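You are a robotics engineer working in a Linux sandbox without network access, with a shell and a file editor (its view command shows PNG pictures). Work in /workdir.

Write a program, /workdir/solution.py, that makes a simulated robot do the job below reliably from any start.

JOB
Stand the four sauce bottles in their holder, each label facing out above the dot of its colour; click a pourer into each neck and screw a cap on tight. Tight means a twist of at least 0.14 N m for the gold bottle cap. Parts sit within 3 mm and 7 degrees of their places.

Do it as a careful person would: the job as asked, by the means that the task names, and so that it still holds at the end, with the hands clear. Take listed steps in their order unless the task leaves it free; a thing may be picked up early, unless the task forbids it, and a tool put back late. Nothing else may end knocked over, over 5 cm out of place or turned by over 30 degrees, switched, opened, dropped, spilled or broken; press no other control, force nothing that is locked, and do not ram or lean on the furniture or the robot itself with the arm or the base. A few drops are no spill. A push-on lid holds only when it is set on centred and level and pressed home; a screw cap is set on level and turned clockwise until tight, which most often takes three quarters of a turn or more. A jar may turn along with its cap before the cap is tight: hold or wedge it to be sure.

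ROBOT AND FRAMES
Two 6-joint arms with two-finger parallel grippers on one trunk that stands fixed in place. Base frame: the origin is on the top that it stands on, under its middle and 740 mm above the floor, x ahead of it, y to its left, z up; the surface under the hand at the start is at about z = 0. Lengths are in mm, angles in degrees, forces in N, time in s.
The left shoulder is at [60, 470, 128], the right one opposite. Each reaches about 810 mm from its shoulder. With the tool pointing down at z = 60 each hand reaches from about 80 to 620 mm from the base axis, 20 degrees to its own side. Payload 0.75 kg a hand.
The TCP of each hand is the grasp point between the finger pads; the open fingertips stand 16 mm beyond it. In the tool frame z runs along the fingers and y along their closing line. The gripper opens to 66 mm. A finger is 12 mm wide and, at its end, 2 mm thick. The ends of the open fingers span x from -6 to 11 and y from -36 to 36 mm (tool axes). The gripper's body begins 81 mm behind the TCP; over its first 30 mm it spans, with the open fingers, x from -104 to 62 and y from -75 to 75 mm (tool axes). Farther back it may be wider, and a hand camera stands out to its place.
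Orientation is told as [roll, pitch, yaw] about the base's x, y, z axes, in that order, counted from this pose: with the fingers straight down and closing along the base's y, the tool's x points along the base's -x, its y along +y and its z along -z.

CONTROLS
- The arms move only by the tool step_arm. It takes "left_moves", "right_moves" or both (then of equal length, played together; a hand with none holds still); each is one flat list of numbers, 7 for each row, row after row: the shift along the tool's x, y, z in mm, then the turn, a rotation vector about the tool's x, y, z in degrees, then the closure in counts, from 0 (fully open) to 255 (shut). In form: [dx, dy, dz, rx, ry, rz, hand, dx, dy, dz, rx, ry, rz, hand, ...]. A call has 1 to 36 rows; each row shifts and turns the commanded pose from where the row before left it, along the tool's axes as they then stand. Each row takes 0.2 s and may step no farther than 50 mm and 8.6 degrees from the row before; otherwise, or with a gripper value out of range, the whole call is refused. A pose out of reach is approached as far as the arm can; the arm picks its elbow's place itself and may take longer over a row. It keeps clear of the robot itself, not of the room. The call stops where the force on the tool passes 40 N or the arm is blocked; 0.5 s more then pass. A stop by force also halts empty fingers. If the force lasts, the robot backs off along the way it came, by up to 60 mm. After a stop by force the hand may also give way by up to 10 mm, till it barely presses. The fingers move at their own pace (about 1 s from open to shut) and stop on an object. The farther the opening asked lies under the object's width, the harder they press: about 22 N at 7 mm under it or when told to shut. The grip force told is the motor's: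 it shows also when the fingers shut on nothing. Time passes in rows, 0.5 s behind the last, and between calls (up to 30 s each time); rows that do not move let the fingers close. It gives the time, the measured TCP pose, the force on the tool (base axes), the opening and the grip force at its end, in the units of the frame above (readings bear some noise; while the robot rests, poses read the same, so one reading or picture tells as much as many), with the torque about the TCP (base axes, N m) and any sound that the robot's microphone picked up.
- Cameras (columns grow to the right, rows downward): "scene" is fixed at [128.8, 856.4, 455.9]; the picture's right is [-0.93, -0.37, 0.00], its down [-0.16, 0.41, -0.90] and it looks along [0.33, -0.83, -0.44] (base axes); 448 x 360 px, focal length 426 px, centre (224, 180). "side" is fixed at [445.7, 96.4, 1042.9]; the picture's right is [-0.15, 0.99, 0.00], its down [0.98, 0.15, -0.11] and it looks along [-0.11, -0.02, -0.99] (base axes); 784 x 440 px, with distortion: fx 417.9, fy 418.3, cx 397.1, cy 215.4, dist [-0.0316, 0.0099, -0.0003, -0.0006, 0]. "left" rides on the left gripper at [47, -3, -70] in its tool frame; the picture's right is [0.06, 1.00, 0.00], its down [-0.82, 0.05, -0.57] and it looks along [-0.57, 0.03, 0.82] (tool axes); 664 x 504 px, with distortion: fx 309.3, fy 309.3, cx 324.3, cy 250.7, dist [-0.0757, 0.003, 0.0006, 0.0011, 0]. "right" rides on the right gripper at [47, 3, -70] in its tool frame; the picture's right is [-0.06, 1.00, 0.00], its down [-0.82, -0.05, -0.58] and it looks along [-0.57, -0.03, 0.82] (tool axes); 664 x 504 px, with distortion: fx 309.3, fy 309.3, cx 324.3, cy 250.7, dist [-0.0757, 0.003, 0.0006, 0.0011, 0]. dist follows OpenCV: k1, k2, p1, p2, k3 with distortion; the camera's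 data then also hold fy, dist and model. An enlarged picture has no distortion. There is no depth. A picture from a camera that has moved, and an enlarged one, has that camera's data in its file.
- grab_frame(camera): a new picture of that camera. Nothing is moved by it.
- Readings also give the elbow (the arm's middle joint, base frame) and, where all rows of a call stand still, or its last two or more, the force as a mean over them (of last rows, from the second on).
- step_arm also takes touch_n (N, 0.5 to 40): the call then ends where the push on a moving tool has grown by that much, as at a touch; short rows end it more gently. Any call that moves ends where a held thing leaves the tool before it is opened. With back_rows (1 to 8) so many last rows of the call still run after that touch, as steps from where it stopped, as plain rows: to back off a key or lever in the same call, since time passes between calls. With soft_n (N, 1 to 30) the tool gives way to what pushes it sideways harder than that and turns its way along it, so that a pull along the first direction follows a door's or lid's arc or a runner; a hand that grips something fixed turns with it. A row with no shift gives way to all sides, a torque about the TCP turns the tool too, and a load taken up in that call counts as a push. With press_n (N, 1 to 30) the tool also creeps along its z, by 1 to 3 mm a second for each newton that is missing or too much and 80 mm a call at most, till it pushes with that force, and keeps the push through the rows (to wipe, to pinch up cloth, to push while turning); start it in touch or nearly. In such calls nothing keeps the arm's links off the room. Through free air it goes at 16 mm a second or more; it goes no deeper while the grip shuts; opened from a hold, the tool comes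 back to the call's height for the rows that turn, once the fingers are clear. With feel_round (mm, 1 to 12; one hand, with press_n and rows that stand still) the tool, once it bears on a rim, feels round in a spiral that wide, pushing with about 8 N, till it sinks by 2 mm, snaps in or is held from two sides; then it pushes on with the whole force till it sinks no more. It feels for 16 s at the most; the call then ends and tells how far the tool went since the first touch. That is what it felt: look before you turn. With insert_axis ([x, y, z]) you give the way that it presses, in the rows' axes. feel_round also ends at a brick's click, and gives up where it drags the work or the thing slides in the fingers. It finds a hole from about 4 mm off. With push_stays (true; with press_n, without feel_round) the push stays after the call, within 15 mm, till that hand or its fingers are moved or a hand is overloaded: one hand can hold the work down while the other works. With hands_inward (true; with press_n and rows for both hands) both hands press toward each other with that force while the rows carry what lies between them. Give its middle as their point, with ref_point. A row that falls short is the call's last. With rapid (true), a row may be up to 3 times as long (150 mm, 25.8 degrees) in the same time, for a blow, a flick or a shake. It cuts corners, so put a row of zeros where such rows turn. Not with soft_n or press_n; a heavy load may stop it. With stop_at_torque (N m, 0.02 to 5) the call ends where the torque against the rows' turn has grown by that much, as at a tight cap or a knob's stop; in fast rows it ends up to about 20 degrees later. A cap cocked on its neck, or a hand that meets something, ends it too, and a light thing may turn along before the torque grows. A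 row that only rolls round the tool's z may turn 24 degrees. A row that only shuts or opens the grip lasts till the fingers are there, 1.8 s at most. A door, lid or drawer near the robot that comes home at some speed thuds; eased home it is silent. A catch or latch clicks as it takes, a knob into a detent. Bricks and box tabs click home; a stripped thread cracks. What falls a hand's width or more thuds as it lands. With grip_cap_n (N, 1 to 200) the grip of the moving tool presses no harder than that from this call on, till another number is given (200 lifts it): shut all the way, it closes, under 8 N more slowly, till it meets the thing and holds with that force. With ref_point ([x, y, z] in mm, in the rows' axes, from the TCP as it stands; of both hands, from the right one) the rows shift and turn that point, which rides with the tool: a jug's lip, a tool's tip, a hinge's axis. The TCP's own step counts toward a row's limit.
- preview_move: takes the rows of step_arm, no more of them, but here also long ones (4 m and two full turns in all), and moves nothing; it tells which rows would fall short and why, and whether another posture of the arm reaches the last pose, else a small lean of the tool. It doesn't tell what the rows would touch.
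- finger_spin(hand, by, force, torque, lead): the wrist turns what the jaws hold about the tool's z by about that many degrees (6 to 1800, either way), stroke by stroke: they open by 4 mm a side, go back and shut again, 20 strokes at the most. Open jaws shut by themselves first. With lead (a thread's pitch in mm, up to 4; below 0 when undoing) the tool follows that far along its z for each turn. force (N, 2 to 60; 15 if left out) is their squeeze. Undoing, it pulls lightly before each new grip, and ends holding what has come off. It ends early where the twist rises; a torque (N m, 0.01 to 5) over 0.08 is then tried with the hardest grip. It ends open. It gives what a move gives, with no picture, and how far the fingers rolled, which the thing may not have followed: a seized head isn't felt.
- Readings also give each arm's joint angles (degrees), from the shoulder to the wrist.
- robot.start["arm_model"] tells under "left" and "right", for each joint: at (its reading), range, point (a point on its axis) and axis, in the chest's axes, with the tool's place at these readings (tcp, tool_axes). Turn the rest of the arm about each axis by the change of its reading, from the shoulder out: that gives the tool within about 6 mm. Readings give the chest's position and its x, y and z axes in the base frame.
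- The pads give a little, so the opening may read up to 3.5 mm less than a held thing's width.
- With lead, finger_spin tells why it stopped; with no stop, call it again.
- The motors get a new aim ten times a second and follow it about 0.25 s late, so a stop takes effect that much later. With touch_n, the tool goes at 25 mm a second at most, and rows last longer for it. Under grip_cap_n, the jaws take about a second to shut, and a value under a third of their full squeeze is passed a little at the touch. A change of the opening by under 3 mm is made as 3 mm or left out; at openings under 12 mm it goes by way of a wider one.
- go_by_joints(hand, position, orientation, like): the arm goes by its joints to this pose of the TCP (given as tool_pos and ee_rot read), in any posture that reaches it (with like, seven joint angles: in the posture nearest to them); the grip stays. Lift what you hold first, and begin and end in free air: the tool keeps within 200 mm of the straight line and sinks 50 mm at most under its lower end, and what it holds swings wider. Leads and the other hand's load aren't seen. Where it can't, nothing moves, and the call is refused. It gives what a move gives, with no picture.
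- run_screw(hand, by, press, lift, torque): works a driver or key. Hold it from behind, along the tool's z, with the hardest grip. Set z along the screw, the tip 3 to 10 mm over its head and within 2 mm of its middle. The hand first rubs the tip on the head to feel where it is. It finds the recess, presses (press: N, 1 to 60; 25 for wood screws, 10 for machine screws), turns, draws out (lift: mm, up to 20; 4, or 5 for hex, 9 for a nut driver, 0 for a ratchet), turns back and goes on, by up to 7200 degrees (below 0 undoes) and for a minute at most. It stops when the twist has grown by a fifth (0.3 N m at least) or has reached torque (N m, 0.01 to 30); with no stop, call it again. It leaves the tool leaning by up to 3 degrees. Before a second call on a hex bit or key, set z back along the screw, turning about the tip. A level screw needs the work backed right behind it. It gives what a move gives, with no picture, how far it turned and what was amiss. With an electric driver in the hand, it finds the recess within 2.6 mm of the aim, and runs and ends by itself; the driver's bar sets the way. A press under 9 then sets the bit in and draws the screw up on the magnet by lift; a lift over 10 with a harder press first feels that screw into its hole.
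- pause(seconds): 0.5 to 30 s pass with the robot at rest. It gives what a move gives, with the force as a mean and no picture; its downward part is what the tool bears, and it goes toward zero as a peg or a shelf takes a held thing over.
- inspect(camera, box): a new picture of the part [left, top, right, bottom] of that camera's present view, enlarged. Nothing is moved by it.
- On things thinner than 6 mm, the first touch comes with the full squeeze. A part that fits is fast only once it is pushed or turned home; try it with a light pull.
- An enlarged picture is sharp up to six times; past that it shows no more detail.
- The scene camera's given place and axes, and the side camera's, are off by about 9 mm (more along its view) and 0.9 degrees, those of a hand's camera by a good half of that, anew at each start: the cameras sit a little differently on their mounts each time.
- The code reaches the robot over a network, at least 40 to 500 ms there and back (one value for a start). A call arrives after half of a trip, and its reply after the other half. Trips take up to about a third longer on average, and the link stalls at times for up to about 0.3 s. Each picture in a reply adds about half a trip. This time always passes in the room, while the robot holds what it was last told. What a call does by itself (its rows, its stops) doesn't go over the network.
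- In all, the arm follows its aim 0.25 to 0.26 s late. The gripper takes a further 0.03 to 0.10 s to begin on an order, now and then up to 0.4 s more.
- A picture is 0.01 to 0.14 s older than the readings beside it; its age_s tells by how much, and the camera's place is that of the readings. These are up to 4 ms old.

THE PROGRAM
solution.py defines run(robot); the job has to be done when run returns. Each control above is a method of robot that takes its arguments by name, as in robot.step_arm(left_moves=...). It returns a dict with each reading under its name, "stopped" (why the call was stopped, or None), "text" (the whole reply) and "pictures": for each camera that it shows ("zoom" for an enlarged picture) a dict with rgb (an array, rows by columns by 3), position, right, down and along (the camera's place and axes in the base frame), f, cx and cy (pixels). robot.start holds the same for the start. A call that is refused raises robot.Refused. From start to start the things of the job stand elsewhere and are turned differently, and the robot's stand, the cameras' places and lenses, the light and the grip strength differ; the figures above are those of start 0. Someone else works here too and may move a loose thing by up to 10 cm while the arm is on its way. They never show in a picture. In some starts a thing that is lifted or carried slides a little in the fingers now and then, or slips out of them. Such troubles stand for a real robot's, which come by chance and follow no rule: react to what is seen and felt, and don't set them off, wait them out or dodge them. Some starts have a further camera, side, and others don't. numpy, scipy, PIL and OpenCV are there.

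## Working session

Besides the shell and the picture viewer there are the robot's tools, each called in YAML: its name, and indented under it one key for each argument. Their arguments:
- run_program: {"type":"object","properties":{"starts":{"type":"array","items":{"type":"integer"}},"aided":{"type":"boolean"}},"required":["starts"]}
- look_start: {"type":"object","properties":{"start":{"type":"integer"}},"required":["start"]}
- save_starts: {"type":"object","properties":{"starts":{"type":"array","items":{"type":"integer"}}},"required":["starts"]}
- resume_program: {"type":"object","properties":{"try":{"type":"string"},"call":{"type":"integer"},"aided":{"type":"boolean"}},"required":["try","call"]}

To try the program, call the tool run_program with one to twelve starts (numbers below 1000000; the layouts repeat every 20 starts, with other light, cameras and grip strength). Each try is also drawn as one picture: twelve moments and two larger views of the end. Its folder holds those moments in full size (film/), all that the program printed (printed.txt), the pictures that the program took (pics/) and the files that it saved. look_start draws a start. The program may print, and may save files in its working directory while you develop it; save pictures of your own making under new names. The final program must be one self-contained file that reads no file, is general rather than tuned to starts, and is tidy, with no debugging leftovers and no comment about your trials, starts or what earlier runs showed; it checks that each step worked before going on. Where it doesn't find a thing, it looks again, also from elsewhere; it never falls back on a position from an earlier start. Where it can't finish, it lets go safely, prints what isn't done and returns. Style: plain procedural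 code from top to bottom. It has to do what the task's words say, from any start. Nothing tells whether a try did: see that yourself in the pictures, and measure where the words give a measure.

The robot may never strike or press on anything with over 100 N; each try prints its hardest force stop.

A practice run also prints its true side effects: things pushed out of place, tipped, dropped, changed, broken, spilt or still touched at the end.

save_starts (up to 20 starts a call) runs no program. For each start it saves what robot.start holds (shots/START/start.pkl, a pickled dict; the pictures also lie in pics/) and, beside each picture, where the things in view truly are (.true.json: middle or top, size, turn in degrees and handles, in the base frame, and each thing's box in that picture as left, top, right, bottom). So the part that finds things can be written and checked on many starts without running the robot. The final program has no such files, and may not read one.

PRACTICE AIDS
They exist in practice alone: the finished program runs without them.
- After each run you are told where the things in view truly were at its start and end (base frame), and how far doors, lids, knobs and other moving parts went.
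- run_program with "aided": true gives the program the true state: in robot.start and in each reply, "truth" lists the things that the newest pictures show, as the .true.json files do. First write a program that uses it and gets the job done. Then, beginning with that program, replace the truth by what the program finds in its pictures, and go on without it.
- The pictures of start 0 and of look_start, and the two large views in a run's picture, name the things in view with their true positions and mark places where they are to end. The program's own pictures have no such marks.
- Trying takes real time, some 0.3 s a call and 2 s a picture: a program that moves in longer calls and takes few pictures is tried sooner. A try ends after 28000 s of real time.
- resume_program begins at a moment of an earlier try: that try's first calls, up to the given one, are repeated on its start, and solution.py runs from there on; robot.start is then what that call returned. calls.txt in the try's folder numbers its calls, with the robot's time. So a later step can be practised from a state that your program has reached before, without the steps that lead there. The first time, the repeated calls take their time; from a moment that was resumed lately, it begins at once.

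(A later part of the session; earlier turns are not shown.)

```bash
cd /workdir && cat src/d2_see.py src/e_plan.py
```

```text
# ---------------------------------------------------------------- finding the parts

def spot_leaflet(views):
    """The leaflet tent, by the white front of its footprint."""
    plan, best = votes(views, 2, is_white) - votes(views, 2, is_table), (.6, None, None)
    for yaw in np.arange(-45, 46, 1.5) * DEG:
        x, y = stencil(85, CELL, yaw)
        inner, outer = ((x > -rim) & (x < 100) & (abs(y) < LEAFLET_HALF + rim) for rim in (0, 18))
        score = stands_out(plan, inner & ((x < 18) | (abs(y) > LEAFLET_HALF - 18)), outer & ~inner)
        if score.max() > best[0]:
            best = score.max(), GRID.reshape(-1, 3)[score.argmax()], yaw
    return [] if best[1] is None else [make_thing('leaflet', *best[1:])]


def spot_walls(views):
    """Bounds for the hands: the table's far edge, and a little way beyond either side."""
    table = votes(views, 0, is_table) > .6
    return [make_thing('wall', heading(yaw) * (np.percentile((table * (GRID @ heading(yaw))).max(axis), 80) + beyond + 200), yaw)
            for yaw, axis, beyond in ((0, 0, 0), (np.pi / 2, 1, 80), (-np.pi / 2, 1, 80))]


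def steepest(views, point):
    return sorted((view for view in views if shows(view, point)), key=lambda view: apart(view.p, point))[:3]


def confirm_part(views, kind, p):
    """The part that stands near p, if one of the steepest views shows its outline."""
    views = steepest(views, p + UP * SHAPES[kind][-1][3])
    fits = [fit for fit in (seek_part(view, kind, p, 15) for view in views) if fit and fit.score > CLEAR_MATCH[kind]]
    if not fits:
        return None
    fit = max(fits, key=lambda fit: fit.score - apart(fit.view.p, p) / 1000)
    part = make_thing(kind, fit.p, bottle_yaw(views, fit.p) if kind == 'bottle' else 0.)
    part.score = fit.score
    return part


def likely_places(views):
    """The kind, place and likelihood of whatever may be a part.

    A part is where no view sees through to the table and many views show its colour.
    """
    def solid(*heights):
        return np.min([np.clip(1 - votes(views, height, is_table) / .5, 0, 1) for height in heights], 0)

    radius = np.hypot(*stencil(22, CELL))
    within = (GRID[..., 0] > 40) & (abs(GRID[..., 1]) < 610) & (np.hypot(GRID[..., 0] - 60, abs(GRID[..., 1]) - 470) < 760)
    plans = [('bottle', solid(25, 50, 75), 17, 33, 45), ('bottle', solid(12, 32), 17, 54, 66),
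             ('cap', np.minimum(votes(views, 12, is_gold), votes(views, 26, is_gold)) * solid(16), 13, 22, 30),
             ('pourer', votes(views, 11, is_white) * solid(11), 11, 17, 24)]
    places = []
    for kind, plan, core, near, far in plans:
        score = cv2.GaussianBlur(stands_out(plan, radius < core, (radius > near) & (radius < far)), (0, 0), .8)
        peaks = (score >= cv2.dilate(score, (radius < near).astype('u1'))) & (score > .2) & within
        places += [Record(kind=kind, p=p, value=value) for value, p in zip(score[peaks], GRID[peaks])]
    return places


# ---------------------------------------------------------------- fallen parts

# What shows of each part, as round or square sections about its middle: half width, power, bottom, top.
BODIES = {'bottle': [(19, 6, -47, 24), (13, 2, 37, 52)], 'cap': [(16.3, 2, -16, 16)],
          'pourer': [(9.2, 2, -11.5, -2.5), (13, 2, -2.5, -.5), (5.9, 2, -.5, 11.5)]}
# The tilts in degrees at which each part can rest, with the height of its middle.
RESTS = {'bottle': {0: 52., 90: 21.5}, 'cap': {0: 16., 90: 16.3, 180: 16.},
         'pourer': {0: 11.5, 63: 12.5, 117: 11., 180: 11.5}}


def silhouette(kind, R, distance, cell):
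    """The cells that a part covers, seen from this far along z."""
    mask = np.zeros((91, 91), 'u1')
    for half, power, low, high in BODIES[kind]:
        points = np.vstack([contour(half, power, 24)[0] + UP * height for height in (low, high)]) @ R.T
        flat = points[:, 1::-1] * distance / (distance - points[:, 2:]) / cell + 45
        cv2.fillConvexPoly(mask, cv2.convexHull((16 * flat).astype('i4')), 1, shift=4)
    return mask


def fit_silhouettes(view, kind, middle, reach, poses):
    """For each yaw and tilt, how well a part's silhouette stands out from the table, and where on the line of sight."""
    cell, axes = SHAPES[kind][-1][3] / 50, swing(UP, unit(view.p - middle))
    x, y = stencil(45 + int(reach / cell), cell)
    grid = middle + np.dstack([x, y, 0 * x]) @ axes.T
    rgb = sample(view.rgb, project(view, grid))
    plan, scores, places = np.where(np.isfinite(rgb[..., 1]), ~is_table(rgb), .5), [], []
    for yaw, tilt in poses:
        inner = silhouette(kind, axes.T @ about_z(yaw) @ about_y(tilt * DEG), np.linalg.norm(view.p - middle), cell)
        score = stands_out(plan, inner > 0, cv2.dilate(inner, np.ones((11, 11), 'u1')) > 0)[45:-45, 45:-45]
        scores.append(score.max())
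        places.append(grid[45:-45, 45:-45].reshape(-1, 3)[score.argmax()])
    return np.array(scores), np.array(places)


def shows_hole(view, kind, p):
    """How clearly a view shows the hole at the upper end of a pourer or cap that stands near p."""
    hole = circle(3.3, 23, 20, DIM) if kind == 'pourer' else circle(13.6, 32, 40, DIM)
    places = p * [1, 1, 0] + np.array(list(product(np.arange(-5, 6) / 2, np.arange(-5, 6) / 2, (0,))))
    return match(shrunk(view, p), lambda eye: [hole], places, np.eye(3)).max()


def ribbing(view, middle, yaw):
    """How ribbed the half of a lying cap is that points toward yaw."""
    angles = np.linspace(-.9, .9, 70)[:, None, None]
    strip = 16.3 * (np.cos(angles) * UP + np.sin(angles) * heading(yaw + np.pi / 2)) + np.outer(range(6, 12), heading(yaw))
    shade = np.log(sample(view.rgb, project(view, middle + strip))[..., 1])
    return np.nan_to_num(abs(np.diff(shade.mean(1), 2)).mean())


def tell_rest(views, kind, p, step):
    """How well the best pose for a part near p fits these views, and its place, yaw (to step degrees) and tilt."""
    if not views:
        return 0., p, 0., 0
    middle, size = p + UP * min(RESTS[kind].values()), SHAPES[kind][-1][3]
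    poses = [(yaw * DEG, tilt) for tilt in RESTS[kind] for yaw in range(0, 360 if tilt % 180 else 90, max(step, 23 * (tilt % 180 == 0)))]
    fits = [fit_silhouettes(view, kind, middle, 10 + size / 4, poses) for view in views]
    scores = np.mean([fit[0] for fit in fits], 0)
    yaw, tilt = poses[scores.argmax()]
    rays = [fit[1][scores.argmax()] - view.p for fit, view in zip(fits, views)]
    middles = [view.p + ray * (RESTS[kind][tilt] - view.p[2]) / ray[2] for ray, view in zip(rays, views)]
    if kind != 'bottle':
        if np.mean([shows_hole(view, kind, middle) for view, middle in zip(views, middles)]) > .5:
            tilt = 180 if kind == 'cap' else 0
        elif tilt % 180 == 0:
            tilt = 0 if kind == 'cap' else 180
        elif kind == 'cap':
            yaw = max(yaw, yaw + np.pi, key=lambda yaw: sum(ribbing(*seen, yaw) for seen in zip(views, middles)))
    return scores.max(), np.mean(middles, 0) * [1, 1, 0], yaw, tilt


def examine(job, kind, p):
    """Look closely at a place from three sides; gives the part that stands or lies there, or None."""
    arm = min(job.arms, key=lambda arm: apart(arm.shoulder, p))
    views = [look_down(job, arm, p + UP * 20, 290, ROUND_FROM_FRONT, aside, slant, 1.3 * SHAPES[kind][-1][3])
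             for aside, slant in ((-.7, 0), (0, .7), (.7, 0))]
    views = [view for view in views if view]
    score, at, yaw, tilt = tell_rest(views, kind, p, 6)
    if score < .6:
        part = confirm_part(views, kind, p)
        return part if part and part.score > .75 else None
    if tilt == 0:
        return confirm_part(views, kind, at)
    part = make_thing('fallen ' + kind, at, yaw)
    part.upright, part.tilt, part.height, part.round = kind, tilt, RESTS[kind][tilt], tilt == 180
    return part


# ---------------------------------------------------------------- colours and labels

COLOURS = ('brown', 'red', 'yellow', 'blue')
# For each colour: the sauce's red and blue tint against the table, and the way its dot's red, green and blue differ from the wood's.
SAUCE_TINTS = np.array([[.45, -.05], [1.1, .15], [.35, -1.35], [.15, .5]])
DOT_CONTRASTS = unit(np.array([[-.38, -.42, -.26], [.17, -.58, -.19], [.31, .36, -.41], [-.94, -.41, .49]]))


def sharpness(job, eye, point, out, spare):
    """How well an upright face at this point shows from an eye, in pixels for each mm of its height."""
    return 309 * max((eye - point) @ out, 0) / np.sum((eye - point) ** 2) * in_sight(job, eye, point[None], spare)


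def weigh_dot(job, views, dot, out, look_closer):
    """How much of each colour a dot on the holder's side shows; a closer picture may be added to the views for it."""
    patch = dot + np.array([np.cross(UP, out) * along + UP * height
                            for along, height in product((-3, 0, 3, -20, -17, 17, 20), (-2, 0, 2))])

    def worth(eye):
        return sharpness(job, eye, dot, out, job.holder)

    def quality(view):
        return worth(view.p) * view.f[0] / 309 * shows(view, patch)

    if look_closer and max(map(quality, views)) < .2:
        views.extend(filter(None, [look_sideways(job, dot, 110, worth)]))
    shown = [np.log(sample(view.rgb, project(view, patch)[None])[0]) for view in views if quality(view) > .12]
    contrasts = [np.median(colours[:9], 0) - np.median(colours[9:], 0) for colours in shown]
    return DOT_CONTRASTS @ np.median(contrasts, 0) if shown else np.zeros(4)


def read_dots(job, views):
    """Turn the holder's yaw so that its dots are on its -y side, and give each slot its colour."""
    holder = job.holder
    for look_closer, yaw in product((False, True), (holder.yaw, holder.yaw + np.pi)):
        out = heading(yaw - np.pi / 2)
        weights = np.array([weigh_dot(job, views, holder.p + heading(yaw) * x + out * HOLDER_HALF[1] + UP * 16, out, look_closer)
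                            for x in POCKETS])
        seen = weights.max(1) > .2
        if len(set(weights[seen].argmax(1))) == seen.sum() >= 4 - look_closer:
            holder.yaw = yaw
            order = max(permutations(range(4)), key=lambda order: weights[range(4), order].sum())
            job.slots = [Record(x=x, colour=colour, parts={}, done=[]) for x, colour in zip(POCKETS, order)]
            return
    raise Trouble('the dots on the holder could not be read')


def bottle_faces(bottle):
    """The middle and the outward direction of each face, beginning with its -y side."""
    return [(bottle.p + out * 21.5 + UP * 53, out) for out in (heading(bottle.yaw + k * np.pi / 2) for k in (-1, 0, 1, 2))]


def weigh_faces(job, view, bottle):
    """Add to each face what this view tells for its bearing the label: lines of print, or none."""
    down, across = stencil(50, .5)
    for k, (middle, out) in enumerate(bottle_faces(bottle)):
        if sharpness(job, view.p, middle, out, bottle) > .2:
            face = sample(view.rgb, project(view, middle - UP * down[..., None] + np.cross(UP, out) * across[..., None]))
            fine, coarse = (cv2.GaussianBlur(face[:, 32:69, 1].mean(1), (1, 0), 0, sigmaY=size).ravel() for size in (1.5, 4))
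            bottle.faces[k] += np.nan_to_num(np.clip(np.log10(np.std((fine - coarse)[12:-8]) / .018), -.6, .6))


def sauce_tint(view, p):
    """The red and blue tint of the most colourful part of a bottle."""
    across = unit(np.cross(UP, view.p - p))
    points = p + np.array([across * side + UP * height for side, height in product(range(-14, 15, 2), range(20, 72, 2))])
    tint = np.column_stack(tints(sample(view.rgb, project(view, points)[None])[0]))
    strength = np.linalg.norm(tint, axis=1)
    return np.median(tint[strength >= np.nanpercentile(strength, 75)], 0)


def tint_misses(bottle):
    """How far a bottle's tint is from that of each colour."""
    return np.linalg.norm(bottle.tint - SAUCE_TINTS, axis=1)


def label_is_known(bottle):
    return np.diff(np.sort(bottle.faces))[-1] > .3


def read_label(job, bottle):
    """Look at a bottle from the side till it is clear which face bears the label, as far as it can be seen there.

    The bottle's yaw is then turned to put the label on its -y side.
    """
    eyes, misses = [], 0

    def worth(eye):
        shown = [sharpness(job, eye, middle, out, bottle) for (middle, out), weight
                 in zip(bottle_faces(bottle), bottle.faces) if weight > bottle.faces.max() - .2]
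        return sum(min(value, .5) for value in shown if value > .25) * all(apart(eye, old) > 70 for old in eyes)

    while not label_is_known(bottle) and len(eyes) < 5:
        view = look_sideways(job, bottle.p + UP * 55, 68, worth)
        if view is None:
            break
        eyes.append(view.p)
        fit = seek_part(view, 'bottle', bottle.p, 14)
        misses += fit is None
        if misses == 2:
            job.handled = bottle
            raise Lost('a bottle is not where it was')
        if fit and shows(view, fit.p + UP * 45):
            bottle.p, bottle.tint = fit.p, sauce_tint(view, fit.p)
            weigh_faces(job, view, bottle)
    face = bottle.faces.argmax()
    bottle.yaw, bottle.faces = bottle.yaw + face * np.pi / 2, np.roll(bottle.faces, -face)


# ---------------------------------------------------------------- planning grips

# For each kind: the fingertips' height above its foot, its place along the tool's x, the openings that tell it is held,
# the opening to come down with, and how far above the grip the first and the last look are taken.
HOLDS = {'bottle': Record(height=50, ahead=3., widths=(38, 48), opening=57, far=110, near=62),
         'cap': Record(height=13, ahead=1., widths=(27.5, 36.5), opening=52, far=110, near=32),
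         'pourer': Record(height=15, ahead=2.5, widths=(8, 17), opening=34, far=110, near=28),
         'fallen bottle': Record(height=15, ahead=3., widths=(38, 58), opening=62, far=110, near=45),
         'fallen cap': Record(height=10.5, ahead=3., widths=(27.5, 40), opening=54, far=110, near=35),
         'fallen pourer': Record(height=6.5, ahead=3., widths=(14, 30), opening=44, far=110, near=30),
         'holder': Record(height=16, ahead=3., widths=(25, 34), opening=46, far=130, near=40),
         'filled holder': Record(height=62, ahead=3., widths=(38, 50), opening=62, far=150, near=100)}
LEANS = np.array(sorted(range(-49, 50, 7), key=abs)) * DEG
# The height of each part's foot when it is in its place.
SEATS = {'bottle': POCKET_FLOOR, 'pourer': 105., 'cap': 100.}
UPRIGHT_REACH = 550.


def make_grip(kind, lean=0., quarter=0, along=0.):
    """A way to hold a thing, told as the pose of its foot in the tool's axes."""
    hold, R = HOLDS[kind], downward(quarter * np.pi / 2, lean)
    return Record(p=[hold.ahead, 0, 11] - R.T @ [along, 0, hold.height * (1 + abs(np.sin(lean)) / 5) + 5], R=R.T)


def hand_pose(grip, p, yaw):
    """Where the tool is when the thing that it holds stands at p, turned by yaw."""
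    R = about_z(yaw) @ grip.R.T
    return p - R @ grip.p, R


def way_down(arm, grip, p, yaw, back=0.):
    """Readings from travelling height down to back short of a grip, or None if that is out of reach."""
    at, R = hand_pose(grip, p, yaw)
    if joints_for(arm, at, R) is None:
        return None
    end = at - R[:, 2] * back
    lowest = (end + np.vstack([hand_points(66), load_points(arm)]) @ R.T)[:, 2].min()
    return straight(arm, end + UP * max(TRAVEL_HEIGHT - lowest, 1), end, R, 28 * DEG)


def rate_grip(job, arm, kind, grip, p, yaw, spare):
    """What it costs to have the hand at this grip; infinite if it cannot be there."""
    at, R = hand_pose(grip, p, yaw)
    q, hold, floor = joints_for(arm, at, R), HOLDS[kind], (at + HAND_BODY @ R.T)[:, 2].min() - 10
    if q is None or floor < 1 or abs(q[5]) > JOINT_HIGH[5] - 8 * DEG or joints_for(arm, at + UP * 25, R) is None:
        return np.inf
    ways = way_down(arm, grip, p, yaw), way_down(arm, grip, p, yaw, hold.far)
    if ways[0] is None or ways[1] is None:
        return np.inf
    approach = subdivide([ways[1][-1], q], 3 * DEG)
    room = min(room_along(job, arm, [*ways[0], *approach], hold.opening, spare), room_along(job, arm, ways[1], 66, spare), floor,
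               gap_to(make_thing('shoulder', arm.shoulder * [1, 1, 0]), at + HAND_FLANKS @ R.T).min() - 34)
    limits = np.minimum(q - JOINT_LOW, JOINT_HIGH - q)[[0, 2, 4]].min()
    failures = sum(abs(q - old).max() < 20 * DEG for old in arm.failed)
    return np.inf if room < 1 else 60 / min(room, 30) + abs(q[5]) / 2 + 6 / (1 + limits / DEG) + 4 * failures


def best_yaw(job, arm, kind, grip, p, spare):
    return min((rate_grip(job, arm, kind, grip, p, yaw, spare), yaw) for yaw in ALL_ROUND)


def ways_to_pick(job, arm, thing, lean):
    """The ways for an arm to take a thing with this lean, the cheapest first."""
    if apart(thing.p, arm.shoulder) > 610 + WRIST_TO_TCP * abs(np.sin(lean)):
        return []
    quarters, yaws = ([0], ALL_ROUND) if thing.round else (range(0, 4, 1 if thing.kind == 'bottle' else 2), [thing.yaw])
    ways = [Record(arm=arm, thing=thing, grip=make_grip(thing.kind, lean, quarter), yaw=yaw)
            for quarter, yaw in product(quarters, yaws)]
    for way in ways:
        way.cost = rate_grip(job, arm, thing.kind, way.grip, thing.p, way.yaw, [thing])
    return sorted((way for way in ways if way.cost < np.inf), key=lambda way: way.cost)


def slack(arm, points):
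    """How far places lie inside the part of the table over which the arm can point straight down."""
    x, y = np.moveaxis((points - arm.shoulder - arm.foot_error)[..., :2], -1, 0)
    distance, waist = np.hypot(x, y), abs(np.arctan2(y, x) - arm.joint_errors[0])
    return np.min([UPRIGHT_REACH - distance, (JOINT_HIGH[0] - waist) * distance, distance - 190], 0)


def slot_place(job, slot, kind):
    return job.holder.p + heading(job.holder.yaw) * slot.x + UP * SEATS[kind]


def holder_slack(job):
    """How far the least reachable slot lies inside an arm's upright reach."""
    return min(max(slack(arm, slot_place(job, slot, 'cap')) for arm in job.arms) for slot in job.slots)


def arms_for(job, slot):
    """The arms that can work at a slot, leaving out one that is at full stretch if the other is not."""
    slacks = np.array([slack(arm, slot_place(job, slot, 'cap')) for arm in job.arms])
    return [arm for arm, own in zip(job.arms, slacks) if own >= min(slacks.max(), 20)]


def plan_direct(job, thing, slot):
    """The cheapest way to take a part from straight above and bring it to a slot, or None."""
    ways = [way for arm in arms_for(job, slot) for way in ways_to_pick(job, arm, thing, 0.)]
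    if thing.kind == 'bottle':
        for way in ways:
            way.cost += rate_grip(job, way.arm, 'bottle', way.grip, slot_place(job, slot, 'bottle'), job.holder.yaw, [thing]) / 3
    return min((way for way in ways if way.cost < np.inf), key=lambda way: way.cost, default=None)


def free_spots(job, thing, takers, keep_clear=()):
    """Clear places on the table for a thing, in reach of one of the takers, and how far from ideal each is."""
    spots = GRID[::5, ::5].reshape(-1, 3)
    gaps = np.min([gap_to(other, spots + UP * 10) for other in (*job.things, *keep_clear) if other is not thing], 0)
    slacks = np.max([slack(taker, spots) for taker in takers], 0)
    keep = (gaps > 42) & (slacks > 0) & (spots[:, 0] > 130) & (spots[:, 0] < 500) & (abs(spots[:, 1]) < 420)
    return spots[keep], (2 * np.maximum(75 - gaps, 0) + np.maximum(25 - slacks, 0))[keep]


def plan_spot(job, arm, thing, grip, spots, flaws, cramped=False):
    """The best of these spots to set a thing down on with this grip, and its yaw there; or None.

    With cramped, more spots are tried and less room will do.
    """
    widest, stride, limit = (80 * DEG, 2, 16) if cramped else (72 * DEG, 4, 9)
    distances = np.linalg.norm((spots - arm.shoulder)[:, :2], axis=1)
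    span = 580 + WRIST_TO_TCP * np.hypot(*grip.R[2, :2])
    flaws = flaws + np.maximum(distances - span + 60, 0) + np.linalg.norm(spots - thing.p, axis=1) / 10
    order = [k for k in np.argsort(flaws) if distances[k] < span and abs(bearing(spots[k] - arm.shoulder)) < widest]
    for k in order[:60:stride]:
        cost, yaw = best_yaw(job, arm, thing.kind, grip, spots[k], [thing])
        if cost < limit:
            return spots[k], yaw
    return None


def plan_relay(job, thing, takers, keep_clear):
    """A way to take a thing, and a spot and yaw to set it down at for one of the takers."""
    spots, flaws = free_spots(job, thing, takers, keep_clear)
    elsewhere = np.linalg.norm(spots - thing.p, axis=1) > 35
    ways = [(way.cost + 7 * abs(lean), way) for lean, arm in product(LEANS, job.arms)
            for way in ways_to_pick(job, arm, thing, lean)[:1]]
    for cramped, (_, way) in product((False, True), sorted(ways, key=lambda item: item[0])):
        found = plan_spot(job, way.arm, thing, way.grip, spots[elsewhere], flaws[elsewhere], cramped)
        if found:
            return way, *found
    return None


def swung(grip, thing):
    """The grip on a fallen part, told for when it is swung so far toward upright that it settles nearer to it."""
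    angle = min(thing.tilt, 90 if thing.upright == 'bottle' else 70) * DEG
    shape, rest = SHAPES[thing.upright], thing.tilt * DEG - angle
    R, height = grip.R @ about_y(angle), shape[-1][3] / 2 * abs(np.cos(rest)) + shape[0][0] * np.sin(rest)
    return Record(p=grip.p + grip.R[:, 2] * thing.height - R[:, 2] * height, R=R)


def plan_raising(job, thing):
    """A way to take a fallen part, and the grip, spot and yaw to put it down with; or None.

    Where no hand can swing it up as it lies, it is first laid where one can.
    """
    spots, flaws = free_spots(job, thing, job.arms)
    ways = sorted((way for lean, arm in product(LEANS, job.arms) for way in ways_to_pick(job, arm, thing, lean)[:2]),
                  key=lambda way: way.cost)
    for way in ways:
        grip = swung(way.grip, thing)
        found = grip.R[2, 2] < -.64 and plan_spot(job, way.arm, thing, grip, spots, flaws)
        if found:
            return way, grip, *found
    leaning = make_grip(thing.kind, 42 * DEG)
    for k, yaw in product(np.argsort(flaws + np.linalg.norm(spots - thing.p, axis=1) / 10)[:200:8], ALL_ROUND):
        if min(rate_grip(job, taker, thing.kind, leaning, spots[k], yaw, [thing]) for taker in job.arms) < 12:
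            for way in ways[:4]:
                if rate_grip(job, way.arm, thing.kind, way.grip, spots[k], yaw, [thing]) < 9:
                    return way, way.grip, spots[k], yaw
    return None


def holder_stations(holder, shift, turned):
    """The holder at a few points of a move."""
    return [make_thing('holder', holder.p + shift * share, holder.yaw + turned * share) for share in (.2, .4, .6, .8, 1)]


def plan_holder(job):
    """Where the holder should stand so that a hand can turn over each slot, as near as may be to where it is.

    Gives the holder at a few points of its way there, or nothing if it may stay.
    """
    holder = job.holder
    moves = np.array(list(product(np.arange(-140, 141, 5), np.arange(-140, 141, 5), np.arange(-45, 46, 3) * DEG)))
    along = np.column_stack([np.cos(holder.yaw + moves[:, 2]), np.sin(holder.yaw + moves[:, 2]), 0 * moves[:, 2]])
    slots = (holder.p + moves * [1, 1, 0])[:, None] + along[:, None] * np.array(POCKETS)[:, None]
    fixed = [thing for thing in job.things if thing.kind in ('post', 'leaflet')]
    slacks = np.min([np.max([slack(arm, slots) for arm in job.arms], 0)]
                    + [gap_to(thing, slots.reshape(-1, 3) + UP * height).reshape(-1, 4) - need
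                       for thing in fixed for height, need in ((20, 35), (215, 100))], (0, 2))
    size = np.hypot(np.hypot(*moves.T[:2]) / 45, moves[:, 2] / (27 * DEG))
    if slacks[size.argmin()] > 7:
        return []
    costs = size + 2 * np.maximum(size - 1, 0) + np.maximum(22 - slacks, 0) / 15 + 100 * (slacks < 12)
    best = (np.inf,)
    for k in np.argsort(costs)[:400]:
        way = holder_stations(holder, moves[k] * [1, 1, 0], moves[k, 2])
        best = min(best, (costs[k] + .4 * len(in_the_way(job, way)), k, way))
    return best[2]


def in_the_way(job, way):
    """The loose parts that the holder would brush on its way."""
    return [thing for thing in job.things if thing.kind in SEATS
            and room_for(thing.p[None] + 10 * UP, way) < SHAPES[thing.kind][0][0] * 1.3 + 4
            and room_for(thing.p[None] + 10 * UP, way) < gap_to(job.holder, thing.p[None] + 10 * UP)[0] - 1]


def plan_holder_grip(job, goal):
    """A way to take the holder by a wall between two pockets, or by a bottle, and bring it to its goal; or None."""
    holder, filled, ways = job.holder, [slot.x for slot in job.slots if slot.parts], []
    holder.kind, quarters, places = ('filled holder', (0, 2), filled) if filled else ('holder', (1, 3), (0, -74, 74))
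    moving = [holder] + [thing for thing in job.things if on_holder(job, thing)]
    for arm, lean, quarter, along in product(job.arms, LEANS[:7], quarters, places):
        grip = make_grip(holder.kind, lean, quarter, along)
        cost = sum(rate_grip(job, arm, holder.kind, grip, at.p, at.yaw, spare) for at, spare in ((holder, [holder]), (goal, moving)))
        rolls = [inverse(arm, *hand_pose(grip, at.p, at.yaw))[5] for at in (holder, goal)]
        if cost < np.inf and abs(rolls[0] - rolls[1]) < np.pi:
            ways.append(Record(arm=arm, thing=holder, grip=grip, yaw=holder.yaw, cost=cost + abs(lean) * 20 + abs(along) / 15))
    return min(ways, key=lambda way: way.cost, default=None)


def plan_return(job):
    """A way to bring the holder back to where it stood, or as near to there as a hand gets, and its stations."""
    shift, turned = (job.home.p - job.holder.p) * [1, 1, 0], wrap(job.home.yaw - job.holder.yaw)
    for share in (1, .75, .5):
        stations = holder_stations(job.holder, shift * share, turned * share)
        way = plan_holder_grip(job, stations[-1])
        if way:
            return way, stations
    raise Trouble('no way was found to put the holder back')
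```

```bash
cd /workdir && sed -n 1,330p src/f_job.py
```

```text
# ---------------------------------------------------------------- keeping track

def on_holder(job, thing):
    return thing.kind in SEATS and gap_to(job.holder, np.r_[thing.p[:2], 0][None])[0] < 0


def loose_parts(job, kind):
    fitted = [slot.parts[kind] for slot in job.slots if kind in slot.parts]
    return [thing for thing in job.things if thing.kind == kind and not any(thing is other for other in fitted)]


def shift_holder(job, p, yaw):
    """Give the holder a new pose; what stands in it goes along."""
    holder, carried = job.holder, [arm.load for arm in job.arms]
    for thing in job.things:
        if on_holder(job, thing) and not any(thing is other for other in carried):
            thing.p, thing.yaw = p + about_z(yaw - holder.yaw) @ (thing.p - holder.p), thing.yaw + yaw - holder.yaw
    holder.p, holder.yaw = p, yaw


def locate(job, view, thing, reach, rise=0.):
    """Correct a thing's pose from a view."""
    if thing is job.holder:
        fit = fit_outline(view, holder_outline, thing.p * [1, 1, 0], about_z(thing.yaw),
                          [reach, reach, 2, .005, .005, .05], (12, 8, 5, 3, 2, 2))
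        if fit and fit.count > 35:
            unseen = fit.R[:, 0] * (np.sum(abs(fit.points[:, 1]) < POCKET_HALF - 1) < 8)
            return shift_holder(job, fit.p - unseen * (unseen @ (fit.p - thing.p)),
                                thing.yaw + wrap(bearing(fit.R[:, 0]) - thing.yaw))
    elif thing.kind not in SEATS:
        scores, places = fit_silhouettes(view, thing.upright, thing.p + UP * thing.height, reach, [(thing.yaw, thing.tilt)])
        if scores[0] > .3:
            thing.p = places[0] - UP * thing.height
            return None
    else:
        fit = seek_part(view, thing.kind, thing.p, reach, rise)
        if fit:
            thing.p = fit.p
            if thing.kind == 'bottle' and not on_holder(job, thing):
                turned = wrap(bottle_yaw([view], fit.p) - thing.yaw, np.pi / 2)
                thing.yaw += turned
                if abs(turned) > 15 * DEG and label_is_known(thing):
                    thing.faces, thing.tint = np.zeros(4), None
                    raise Trouble('a bottle has been turned')
            return None
    raise Lost(f'a {thing.kind} is not where it was')


def locate_neighbours(job, view, thing):
    for other in job.things:
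        if other.kind in SEATS and other is not thing and not on_holder(job, other) and apart(other.p, thing.p) < 140:
            fit = seek_part(view, other.kind, other.p, 10)
            if fit and fit.score > .7:
                other.p = fit.p


def lacks(job, kind):
    return sum(thing.kind in (kind, 'fallen ' + kind) for thing in job.things) < len(POCKETS)


def add_parts(job, views, known):
    """List the parts that these views show; whatever is not plainly one of the known ones is examined closely."""
    def wanted(kind, p):
        return lacks(job, kind) and room_for(p[None] + 5 * UP, job.things) > SHAPES[kind][0][0] / 2

    def best_first():
        return sorted(places, key=lambda place: -place.score * place.value)

    places = [place for place in likely_places(views) if wanted(place.kind, place.p)]
    for place in places:
        place.part = confirm_part(views, place.kind, place.p)
        place.score = place.part.score if place.part else 0.
    for part in [place.part for place in best_first() if place.score * place.value > .3]:
        twins = [old for old in known if old.kind == part.kind and apart(old.p, part.p) < 8]
        if twins and part.kind == 'bottle' and abs(wrap(part.yaw - twins[0].yaw, np.pi / 2)) < 8 * DEG:
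            part.yaw, part.faces, part.tint = twins[0].yaw, twins[0].faces, twins[0].tint
        if wanted(part.kind, part.p) and (twins or not job.slots):
            job.things.append(part)
    places, looks = [place for place in places if wanted(place.kind, place.p)], 0
    for place in places:
        place.score = max(place.score, tell_rest(steepest(views, place.p + 20 * UP), place.kind, place.p, 24)[0])
    for place in best_first():
        if place.score > .5 and wanted(place.kind, place.p) and looks < 8:
            part, looks = examine(job, place.kind, place.p), looks + 1
            if part and wanted(place.kind, part.p):
                job.things.append(part)


def take_stock(job, views):
    """List the loose parts anew from pictures of the whole table; looks again from elsewhere if some are missing."""
    loose = [thing for kind in SEATS for thing in loose_parts(job, kind) + loose_parts(job, 'fallen ' + kind)
             if not (on_holder(job, thing) and confirm_part(views, kind, thing.p))]
    job.things = [thing for thing in job.things if not any(thing is other for other in loose)]
    known = [thing for thing in loose if thing is not job.handled]
    add_parts(job, views, known)
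    if any(lacks(job, kind) for kind in SEATS):
        add_parts(job, [hide_fingers(view) for view in scan(job, .4)], known)


def look_over(job):
    """Find the holder and the loose parts again."""
    views = [hide_fingers(view) for view in scan(job)]
    fits = spot_holder(views, .04, 60)
    if fits:
        turned = np.median([wrap(bearing(fit.R[:, 0]) - job.holder.yaw, np.pi) for fit in fits])
        shift_holder(job, np.median([fit.p for fit in fits], 0) * [1, 1, 0], job.holder.yaw + turned)
    take_stock(job, views)


# ---------------------------------------------------------------- taking and leaving

PAD = np.array([3., 0., 11.])


def holds(arm):
    return arm.widths[0] < arm.width < arm.widths[1]


def load_pose(arm):
    p, R = tool_pose(arm)
    return p + R @ arm.grip.p, bearing((R @ arm.grip.R)[:, 0])


def load_tilt(arm):
    return np.arccos(min((tool_pose(arm)[1] @ arm.grip.R)[2, 2], 1))


def measure_load(arm, view):
    """Correct the pose of the held part in the hand from a view; tells whether it was seen."""
    kind, grip, (p, R) = arm.load.kind, arm.grip, tool_pose(arm)
    if not holds(arm):
        raise Lost(f'a {kind} has slipped out of the fingers')
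    own = about_y(np.arctan2(grip.R[0, 2], grip.R[2, 2]))
    foot = own.T @ (grip.p - PAD)
    fit = kind in SEATS and seek_held(view, kind, p + R @ PAD, R @ own, foot, 5 if kind == 'pourer' else 14)
    if fit:
        arm.grip = Record(p=R.T @ (fit.p + fit.R @ foot - p), R=R.T @ fit.R @ own.T @ grip.R)
    return bool(fit)


def close_in(arm, thing, grip, yaw):
    """From just above a thing, put the fingers round it and shut them."""
    at, R = hand_pose(grip, thing.p, yaw)
    move_to(arm, at, R)
    if np.linalg.norm(trim(arm, PAD, at + R @ PAD, 1.2, 1.5 if thing.kind == 'pourer' else 3)) > 8:
        raise Trouble(f'the hand does not get to a {thing.kind}')
    set_opening(arm, 0)
    arm.widths = HOLDS[thing.kind].widths
    if not holds(arm):
        raise Lost(f'the fingers missed a {thing.kind}')
    p, actual = tool_pose(arm)
    swung, shift = about_y(turn_vector(actual.T @ R)[1]), actual.T @ (at + R @ PAD - p) - PAD
    arm.grip = Record(p=PAD + shift * [1, 0, 1] + swung @ (grip.p - PAD), R=swung @ grip.R)


def pick_up(job, way):
    arm, thing, hold = way.arm, way.thing, HOLDS[way.thing.kind]

    def yaw():
        return way.yaw if thing.round else thing.yaw

    job.handled = thing
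    make_way(job, arm)
    arm.opening = 66.
    travel(job, arm, way_down(arm, way.grip, thing.p, yaw(), hold.far))
    view = hide_fingers(snap(arm))
    locate(job, view, thing, 18)
    locate_neighbours(job, view, thing)
    if rate_grip(job, arm, thing.kind, way.grip, thing.p, yaw(), [thing]) == np.inf:
        raise Trouble(f'there is no room for the hand at a {thing.kind}')
    at, R = hand_pose(way.grip, thing.p, yaw())
    arm.opening = hold.opening
    move_to(arm, at - R[:, 2] * hold.near, R, FAST / 2)
    locate(job, hide_fingers(snap(arm), arm.width), thing, 6, 2.5)
    close_in(arm, thing, way.grip, yaw())
    arm.load = thing


def carry_to(job, arm, p, yaw, height):
    """Bring the held thing to this height above a place."""
    travel(job, arm, way_down(arm, arm.grip, p + UP * height, yaw) or way_down(arm, arm.grip, p, yaw, height))


def lower_to(arm, p, yaw, free=True):
    move_to(arm, *hand_pose(arm.grip, p, yaw), free=free)


def let_go(arm, opening, pushing=True):
    """Open the fingers and withdraw; a pushing hand draws back a little at once, so that it does not sink."""
    if arm.load is not None:
        arm.load.p, arm.load.yaw = load_pose(arm)
    arm.load, arm.opening = None, opening
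    begin = [-6 if arm.command is None else -4] if pushing else [0, 0, 0]
    step(arm, [[0, 0, back, 0, 0, 0] for back in (*begin, 0, 0, 0, 0, -16, -16)])
    arm.command = None


def set_down(job, arm, spot, yaw):
    thing = arm.load
    carry_to(job, arm, spot, yaw, 35)
    measure_load(arm, snap(arm))
    lower_to(arm, spot + 12 * UP, yaw)
    lower_to(arm, spot - UP, yaw, free=False)
    let_go(arm, HOLDS[thing.kind].opening)
    thing.p[2] = 0
    rise(arm)
    if not label_is_known(thing):
        thing.tint = None


def relay(job, things, takers, keep_clear=()):
    """Set the first of these things that can be fetched down where one of its takers can grip it from straight above."""
    for thing, arms in zip(things, takers):
        plan = plan_relay(job, thing, arms, keep_clear)
        if plan:
            pick_up(job, plan[0])
            return set_down(job, plan[0].arm, *plan[1:])
    raise Lost(f'no way was found to fetch a {things[0].kind}')


def raise_part(job, way, grip, spot, yaw):
    """Put a fallen part down anew; how it then rests has to be seen."""
    job.lost = True
    pick_up(job, way)
    arm = way.arm
    change = arm.grip.R @ way.grip.R.T
    arm.grip = Record(p=arm.grip.p + change @ (grip.p - way.grip.p), R=change @ grip.R)
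    set_down(job, arm, spot, yaw)


def move_holder(job, way, stations):
    """Carry the empty holder through these stations, or slide a filled one by a bottle.

    The hand then eases off, so as not to leave that bottle wedged in its pocket.
    """
    arm, holder, turned = way.arm, job.holder, stations[-1].yaw - job.holder.yaw
    pick_up(job, way)
    job.home = job.home or make_thing('holder', holder.p, holder.yaw)
    if holder.kind == 'holder':
        for station, height in [(station, 6) for station in [holder] + stations] + [(stations[-1], -1)]:
            lower_to(arm, station.p + height * UP, station.yaw, free=False)
    else:
        for station in stations:
            start = tool_pose(arm)[0]
            lower_to(arm, station.p, station.yaw, free=False)
        p, R = tool_pose(arm)
        move_to(arm, p + 7 * unit((start - p) * [1, 1, 0]), about_z(np.clip(-turned / 4, -4 * DEG, 4 * DEG)) @ R, free=False)
    arm.load = None
    shift_holder(job, *load_pose(arm))
    let_go(arm, HOLDS[holder.kind].opening)
    rise(arm)
    locate(job, hide_fingers(snap(arm), arm.width), holder, 12)


def bring_holder_in_reach(job):
    """Move the holder, if need be, to where a hand can turn over each slot."""
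    stations = plan_holder(job)
    if not stations:
        return
    for thing in in_the_way(job, stations):
        relay(job, [thing], [job.arms], stations)
    way = plan_holder_grip(job, stations[-1])
    if way is None:
        raise Trouble('no way was found to move the holder')
    move_holder(job, way, stations)
    if holder_slack(job) < 3:
        raise Trouble('the holder is still out of reach')


def clear_round_holder(job):
    """Move away any pourer or cap that no hand could fetch once the holder is full."""
    bottles = [make_thing('bottle', slot_place(job, slot, 'bottle') + 18 * UP, job.holder.yaw) for slot in job.slots]
    later = Record(things=[thing for thing in job.things if thing.kind != 'bottle'] + bottles)
    for thing in loose_parts(job, 'pourer') + loose_parts(job, 'cap'):
        ways = (ways_to_pick(later, arm, thing, lean) for lean, arm in product(LEANS, job.arms))
        if room_for(thing.p[None], bottles) < 110 and not any(ways):
            relay(job, [thing], [job.arms])


def holder_is_displaced(job):
    return job.home is not None and (apart(job.holder.p, job.home.p) > 42 or abs(wrap(job.holder.yaw - job.home.yaw)) > 26 * DEG)


def put_holder_back(job):
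    """Slide the full holder back, and see that each cap is still straight above its pocket."""
    move_holder(job, *plan_return(job))
    if holder_is_displaced(job):
        raise Trouble('the holder is not back')
    for slot in job.slots:
        place = slot_place(job, slot, 'cap')
        view = look_down(job, arms_for(job, slot)[0], place + 16 * UP, 200, ROUND_FROM_FRONT)
        fit = view and seek_part(view, 'cap', place, 5)
        if view and not (fit and apart(fit.p, place) < 6.5):
            raise Trouble('a bottle leans in its pocket')


# ---------------------------------------------------------------- the three steps

# How far a cap goes down in a turn, and about how many turns it takes.
PITCH, THREAD_TURNS = 3., 3.


def sight_pocket(job, arm, slot):
    """Carry a bottle to beside its pocket, where it does not hide the holder, and see where the pocket is."""
    seat, yaw = slot_place(job, slot, 'bottle'), job.holder.yaw

    def worth(p):
        path = way_down(arm, arm.grip, p, yaw, 140)
        return min(slack(arm, p), room_along(job, arm, path, arm.width)) + 3 * apart(p, seat) if path else -np.inf

    across = hand_pose(arm.grip, seat, yaw)[1][:, 1]
    carry_to(job, arm, max((seat + side * across for side in (75, -75, 45, -45)), key=worth), yaw, 140)
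    view = snap(arm)
    measure_load(arm, view)
    locate(job, view, job.holder, 10)
    return slot_place(job, slot, 'bottle')


def stands_over(arm, seat):
    """How high the held part stands over its seat; infinite if it is askew or cannot be seen."""
    upright = measure_load(arm, snap(arm)) and load_tilt(arm) < 8 * DEG
    return load_pose(arm)[0][2] - seat[2] if upright else np.inf


def sink_bottle(job, arm, seat):
    """Lower a bottle into its pocket, feeling round for it if it stays on the rim; tells whether it went in."""
    carry_to(job, arm, seat, job.holder.yaw, 80)
    lower_to(arm, seat + 36 * UP, job.holder.yaw)
```

```bash
cd /workdir && sed -n 330,640p src/f_job.py
```

```text
    lower_to(arm, seat + 36 * UP, job.holder.yaw)
    measure_load(arm, snap(arm))
    trim(arm, arm.grip.p, seat + 34 * UP, 1, 5)
    lower_to(arm, seat - 2 * UP, job.holder.yaw, free=False)
    height = stands_over(arm, seat)
    if 6 < height < np.inf:
        step(arm, np.zeros((10, 6)), press_n=12, feel_round=4)
        height = stands_over(arm, seat)
    return height < 6


def stand_bottle(job, way, slot):
    arm, bottle = way.arm, way.thing
    pick_up(job, way)
    if not sink_bottle(job, arm, sight_pocket(job, arm, slot)):
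        raise Lost('a bottle does not go into its pocket')
    seat = slot_place(job, slot, 'bottle')
    let_go(arm, 54)
    rise(arm)
    bottle.p = seat
    locate(job, hide_fingers(snap(arm), arm.width), bottle, 6)
    bottle.faces = np.array([.25, 0, 0, 0])
    read_label(job, bottle)
    if abs(wrap(bottle.yaw - job.holder.yaw)) > 40 * DEG:
        raise Trouble('a label does not face out')
    if tint_misses(bottle).argmin() != slot.colour:
        raise Trouble('a bottle is not of its dot\'s colour')
    bottle.p, bottle.yaw = seat, job.holder.yaw
    slot.parts['bottle'] = bottle


def unwound_yaw(arm, p):
    """The hand's yaw over a place at which the wrist has its longest clockwise turn ahead."""
    return inverse(arm, np.r_[p[:2], 150], downward(0))[5] - arm.joint_errors[5] + 160 * DEG


def hold_over(job, arm, base, height):
    """Centre the held part this high above its seat on another part; gives the seat and the yaw."""
    yaw, outward = unwound_yaw(arm, base.p), heading(bearing(base.p - arm.shoulder))
    rise_to_seat = UP * (SEATS[arm.load.kind] - SEATS[base.kind])
    carry_to(job, arm, base.p + rise_to_seat - 24 * outward, yaw, 50)
    view = snap(arm)
    measure_load(arm, view)
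    locate(job, view, base, 14, 2)
    seat = base.p + rise_to_seat
    lower_to(arm, seat + 42 * UP, yaw)
    lower_to(arm, seat + height * UP, yaw)
    measure_load(arm, snap(arm))
    if np.linalg.norm(trim(arm, arm.grip.p, seat + height * UP, .7, 2.5)) > 4.5:
        raise Trouble(f'a {arm.load.kind} cannot be centred over its bottle')
    return seat, yaw


def take_hold(arm, part):
    """Shut the fingers on a pourer or cap that sits on its bottle."""
    close_in(arm, part, make_grip(part.kind), bearing(tool_pose(arm)[1][:, 0]))


def press_till_click(arm):
    return any('snap' in str(step(arm, np.zeros((10, 6)), press_n=force, feel_round=3).get('heard')) for force in (20, 28))


def set_pourer_in(job, way, slot):
    arm = way.arm
    pick_up(job, way)
    for _ in range(2):
        seat, _ = hold_over(job, arm, slot.parts['bottle'], 14)
        slot.clicked = press_till_click(arm)
        if slot.clicked or holds(arm) and tool_pose(arm)[0][2] < SEATS['pourer'] + way.grip.p[2] + 2:
            way.thing.p = np.r_[seat[:2], SEATS['pourer']]
            slot.parts['pourer'], arm.load = way.thing, None
            return click_home(job, arm, slot)
    raise Trouble('a pourer does not go into its neck')


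def click_home(job, arm, slot):
    """Let go of a pourer in its neck and see that it is home; one that has not clicked is taken anew and pressed again."""
    pourer = slot.parts['pourer']
    for _ in range(3):
        let_go(arm, 40)
        find_command(arm)
        locate(job, hide_fingers(snap(arm), arm.width), pourer, 8, 8)
        if slot.clicked and pourer.p[2] < SEATS['pourer'] + 4:
            return
        take_hold(arm, pourer)
        slot.clicked = press_till_click(arm) or slot.clicked
    raise Trouble('a pourer does not click home')


def roll(arm, angle, rate, lead=0., **options):
    """Turn the hand about its own axis, rate at most in a row, going lead along it for each turn."""
    count = int(np.clip(np.ceil(abs(angle) / rate), 1, 36))
    reply = step(arm, [[0, 0, lead * angle / count / (2 * np.pi), 0, 0, angle / count / DEG]] * count, **options)
    arm.command = None
    return reply


def twist(arm):
    """One clockwise stroke with a cap in the fingers; tells whether the cap then stands a firm twist."""
    reply = roll(arm, 152 * DEG - arm.q[5], 9 * DEG, PITCH, stop_at_torque=.25)
    torques = [reply[arm.name + '_ft_torque'][2]]
    if reply['stopped'] or torques[0] > .17:
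        while len(torques) < 4 and max(torques) < .3:
            torques.append(step(arm, [[0, 0, 0, 0, 0, 2]] * 2 + [[0] * 6] * 2)[arm.name + '_ft_torque'][2])
        roll(arm, -3 * DEG, 3 * DEG)
    return max(torques) > .21


def leave_cap(job, arm, slot, doubt):
    """Let go of a cap, unwind the wrist above it and see where the cap is; its height is known to within doubt.

    The fingers open wide before they rise, as a cap can cling to one of them and take its bottle along.
    """
    cap = slot.parts['cap']
    cap.p = np.r_[load_pose(arm)[0][:2], cap_home(slot) + PITCH * max(THREAD_TURNS - slot.turns, 0)]
    let_go(arm, 64, pushing=False)
    roll(arm, -160 * DEG - arm.q[5], 23 * DEG)
    find_command(arm)
    locate(job, hide_fingers(snap(arm), arm.width), cap, 6, doubt)
    if apart(cap.p, slot.parts['pourer'].p) > 5:
        raise Trouble('a cap sits askew on its bottle')


def cap_home(slot):
    return slot.parts['pourer'].p[2] + SEATS['cap'] - SEATS['pourer']


def set_cap_on(job, way, slot):
    arm = way.arm
    pick_up(job, way)
    seat, yaw = hold_over(job, arm, slot.parts['pourer'], 20)
    lower_to(arm, seat + 7 * UP, yaw, free=False)
    if apart(load_pose(arm)[0], seat) > 4.5 or load_pose(arm)[0][2] > seat[2] + 13:
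        raise Trouble('a cap does not go over its pourer')
    way.thing.p, slot.turns = seat + 7 * UP, 0.
    slot.parts['cap'], arm.load = way.thing, None
    screw_tight(job, arm, slot)


def reseat_cap(arm, slot):
    """Lift a cap that spins without taking its thread, and set it on anew."""
    for height in (18, 7):
        lower_to(arm, np.r_[slot.parts['pourer'].p[:2], cap_home(slot) + height], load_pose(arm)[1], free=False)
    slot.turns = 0.


def screw_tight(job, arm, slot):
    """Turn a cap stroke by stroke till it is tight; one that binds early and high is cocked, and is turned back."""
    cap = slot.parts['cap']
    for _ in range(12):
        if slot.turns > THREAD_TURNS + 2:
            reseat_cap(arm, slot)
        start = arm.q[5]
        tight = twist(arm)
        slot.turns += (arm.q[5] - start) / (2 * np.pi)
        early = tight and slot.turns < THREAD_TURNS - 1
        leave_cap(job, arm, slot, 9 if early else 1.5)
        if tight and not (early and cap.p[2] > cap_home(slot) + 3):
            return
        if tight:
            roll(arm, 150 * DEG - arm.q[5], 23 * DEG)
            find_command(arm)
            take_hold(arm, cap)
            roll(arm, -160 * DEG - arm.q[5], 12 * DEG, PITCH)
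            slot.turns = max(slot.turns - .85, 0)
            leave_cap(job, arm, slot, 9)
        take_hold(arm, cap)
    raise Trouble('a cap does not come tight')


def resume(job, kind, slot):
    """Go on with a pourer or cap that was left on its bottle, unless its seat is seen to be bare."""
    part, base = slot.parts[kind], slot.parts['pourer' if kind == 'cap' else 'bottle']
    arm = max(job.arms, key=lambda arm: slack(arm, part.p))
    make_way(job, arm)
    arm.opening = 64.
    part.p = np.r_[base.p[:2], SEATS[kind] + 6]
    travel(job, arm, way_down(arm, make_grip(kind), part.p, unwound_yaw(arm, part.p), 40))
    view = hide_fingers(snap(arm), arm.width)
    fit, bare = seek_part(view, kind, part.p, 8, 8), seek_part(view, base.kind, base.p, 8)
    if fit and fit.score > CLEAR_MATCH[kind] and apart(fit.p, base.p) < 5:
        part.p = fit.p
    elif bare and bare.score > CLEAR_MATCH[base.kind]:
        job.handled = slot.parts.pop(kind)
        part.p[2] = 0
        raise Lost(f'a {kind} has come off its bottle')
    else:
        slot.turns = 0.
    take_hold(arm, part)
    (screw_tight if kind == 'cap' else click_home)(job, arm, slot)


# ---------------------------------------------------------------- the job

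STEPS = {'bottle': stand_bottle, 'pourer': set_pourer_in, 'cap': set_cap_on}
# How many troubles are borne, and how many things are moved at most, for each kind of part.
PATIENCE, MOST_ROUNDS = 8, 36


def pair_up(job, kind, slots):
    """Which loose part may go to which of these slots."""
    parts = loose_parts(job, kind)
    if kind != 'bottle':
        return list(product(parts, slots))
    for bottle in parts:
        if bottle.tint is None:
            read_label(job, bottle)
    parts = [bottle for bottle in parts if bottle.tint is not None]
    return min((list(zip(parts, order)) for order in permutations(slots, len(parts))), default=[],
               key=lambda pairs: sum(tint_misses(bottle)[slot.colour] for bottle, slot in pairs))


def advance(job, kind, slots):
    """Fit a part of this kind at one of these slots, or bring one nearer."""
    if holder_slack(job) < 0:
        return bring_holder_in_reach(job)
    for slot in slots:
        if kind in slot.parts:
            resume(job, kind, slot)
            return slot.done.append(kind)
    for thing in job.things:
        plan = thing.kind.startswith('fallen') and plan_raising(job, thing)
        if plan:
            return raise_part(job, *plan)
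    pairs = pair_up(job, kind, slots)
    if not pairs:
        raise Lost(f'no {kind} was found')
    options = [(plan_direct(job, part, slot), slot) for part, slot in pairs if kind != 'bottle' or label_is_known(part)]
    options = [(way, slot) for way, slot in options if way]
    if not options:
        pairs.sort(key=lambda pair: min(apart(pair[0].p, arm.shoulder) for arm in arms_for(job, pair[1])))
        return relay(job, [part for part, _ in pairs], [arms_for(job, slot) for _, slot in pairs])
    way, slot = min(options, key=lambda option: option[0].cost + apart(option[0].thing.p, option[0].arm.shoulder) / 80)
    STEPS[kind](job, way, slot)
    return slot.done.append(kind)


def free_hands(job):
    """Set down what a hand still holds, and lift both hands clear."""
    for arm in job.arms:
        if arm.load is not None and arm.load is not job.holder and holds(arm):
            choice = job, arm, arm.load, arm.grip, *free_spots(job, arm.load, [arm])
            found = plan_spot(*choice) or plan_spot(*choice, cramped=True)
            if found:
                set_down(job, arm, *found)
        if arm.opening == 0:
            let_go(arm, min(arm.width + 16, 66))
        rise(arm)


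def persist(job, action, *arguments):
    """Do an action; after a trouble get ready to try again. Tells whether it went well."""
    try:
        if job.unsettled:
            free_hands(job)
        if job.lost:
            look_over(job)
        job.unsettled = job.lost = False
        action(job, *arguments)
        return True
    except Exception as trouble:
        job.troubles.append(str(trouble))
        for arm in job.arms:
            arm.failed.append(arm.q)
        dropped = any(arm.load is not None and not holds(arm) for arm in job.arms)
        job.unsettled, job.lost = True, job.lost or dropped or isinstance(trouble, Lost)
        return False


def insist(job, action):
    return any(persist(job, action) for _ in range(3))


def get_bearings(job):
    job.things = [make_thing('post', (0, 0, 0))] + [make_thing('shoulder', arm.shoulder * [1, 1, 0]) for arm in job.arms]
    views = [hide_fingers(view) for view in survey(job)]
    job.things += spot_leaflet(views[:12]) + spot_walls(views[:12])
    take_stock(job, views[:12])
    read_dots(job, views)


def park_both(job):
    for arm in job.arms:
        arm.opening = 66.
        park(job, arm)


def run(robot):
    arms = [make_arm(robot, 'left', 1), make_arm(robot, 'right', -1)]
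    job = Record(arms=arms, things=[], slots=[], troubles=[], handled=None, home=None, unsettled=False, lost=False)
    if insist(job, get_bearings):
        insist(job, bring_holder_in_reach)
        insist(job, clear_round_holder)
    for level, kind in enumerate(STEPS):
        limit = len(job.troubles) + PATIENCE
        for _ in range(MOST_ROUNDS):
            slots = [slot for slot in job.slots if len(slot.done) == level]
            if slots and len(job.troubles) < limit:
                persist(job, advance, kind, slots)
    undone = [f'the {kind} at the {COLOURS[slot.colour]} dot' for slot in job.slots for kind in STEPS if kind not in slot.done]
    if holder_is_displaced(job) and (undone or not insist(job, put_holder_back)):
        undone.append('putting the holder back')
    job.lost = False
    insist(job, park_both)
    if undone or not job.slots:
        print('Not done:', ', '.join(undone) or 'everything', '- troubles:', '; '.join(job.troubles) or 'none')
    else:
        print('Done: four bottles stand in the holder, with pourers clicked in and caps tight.')
```

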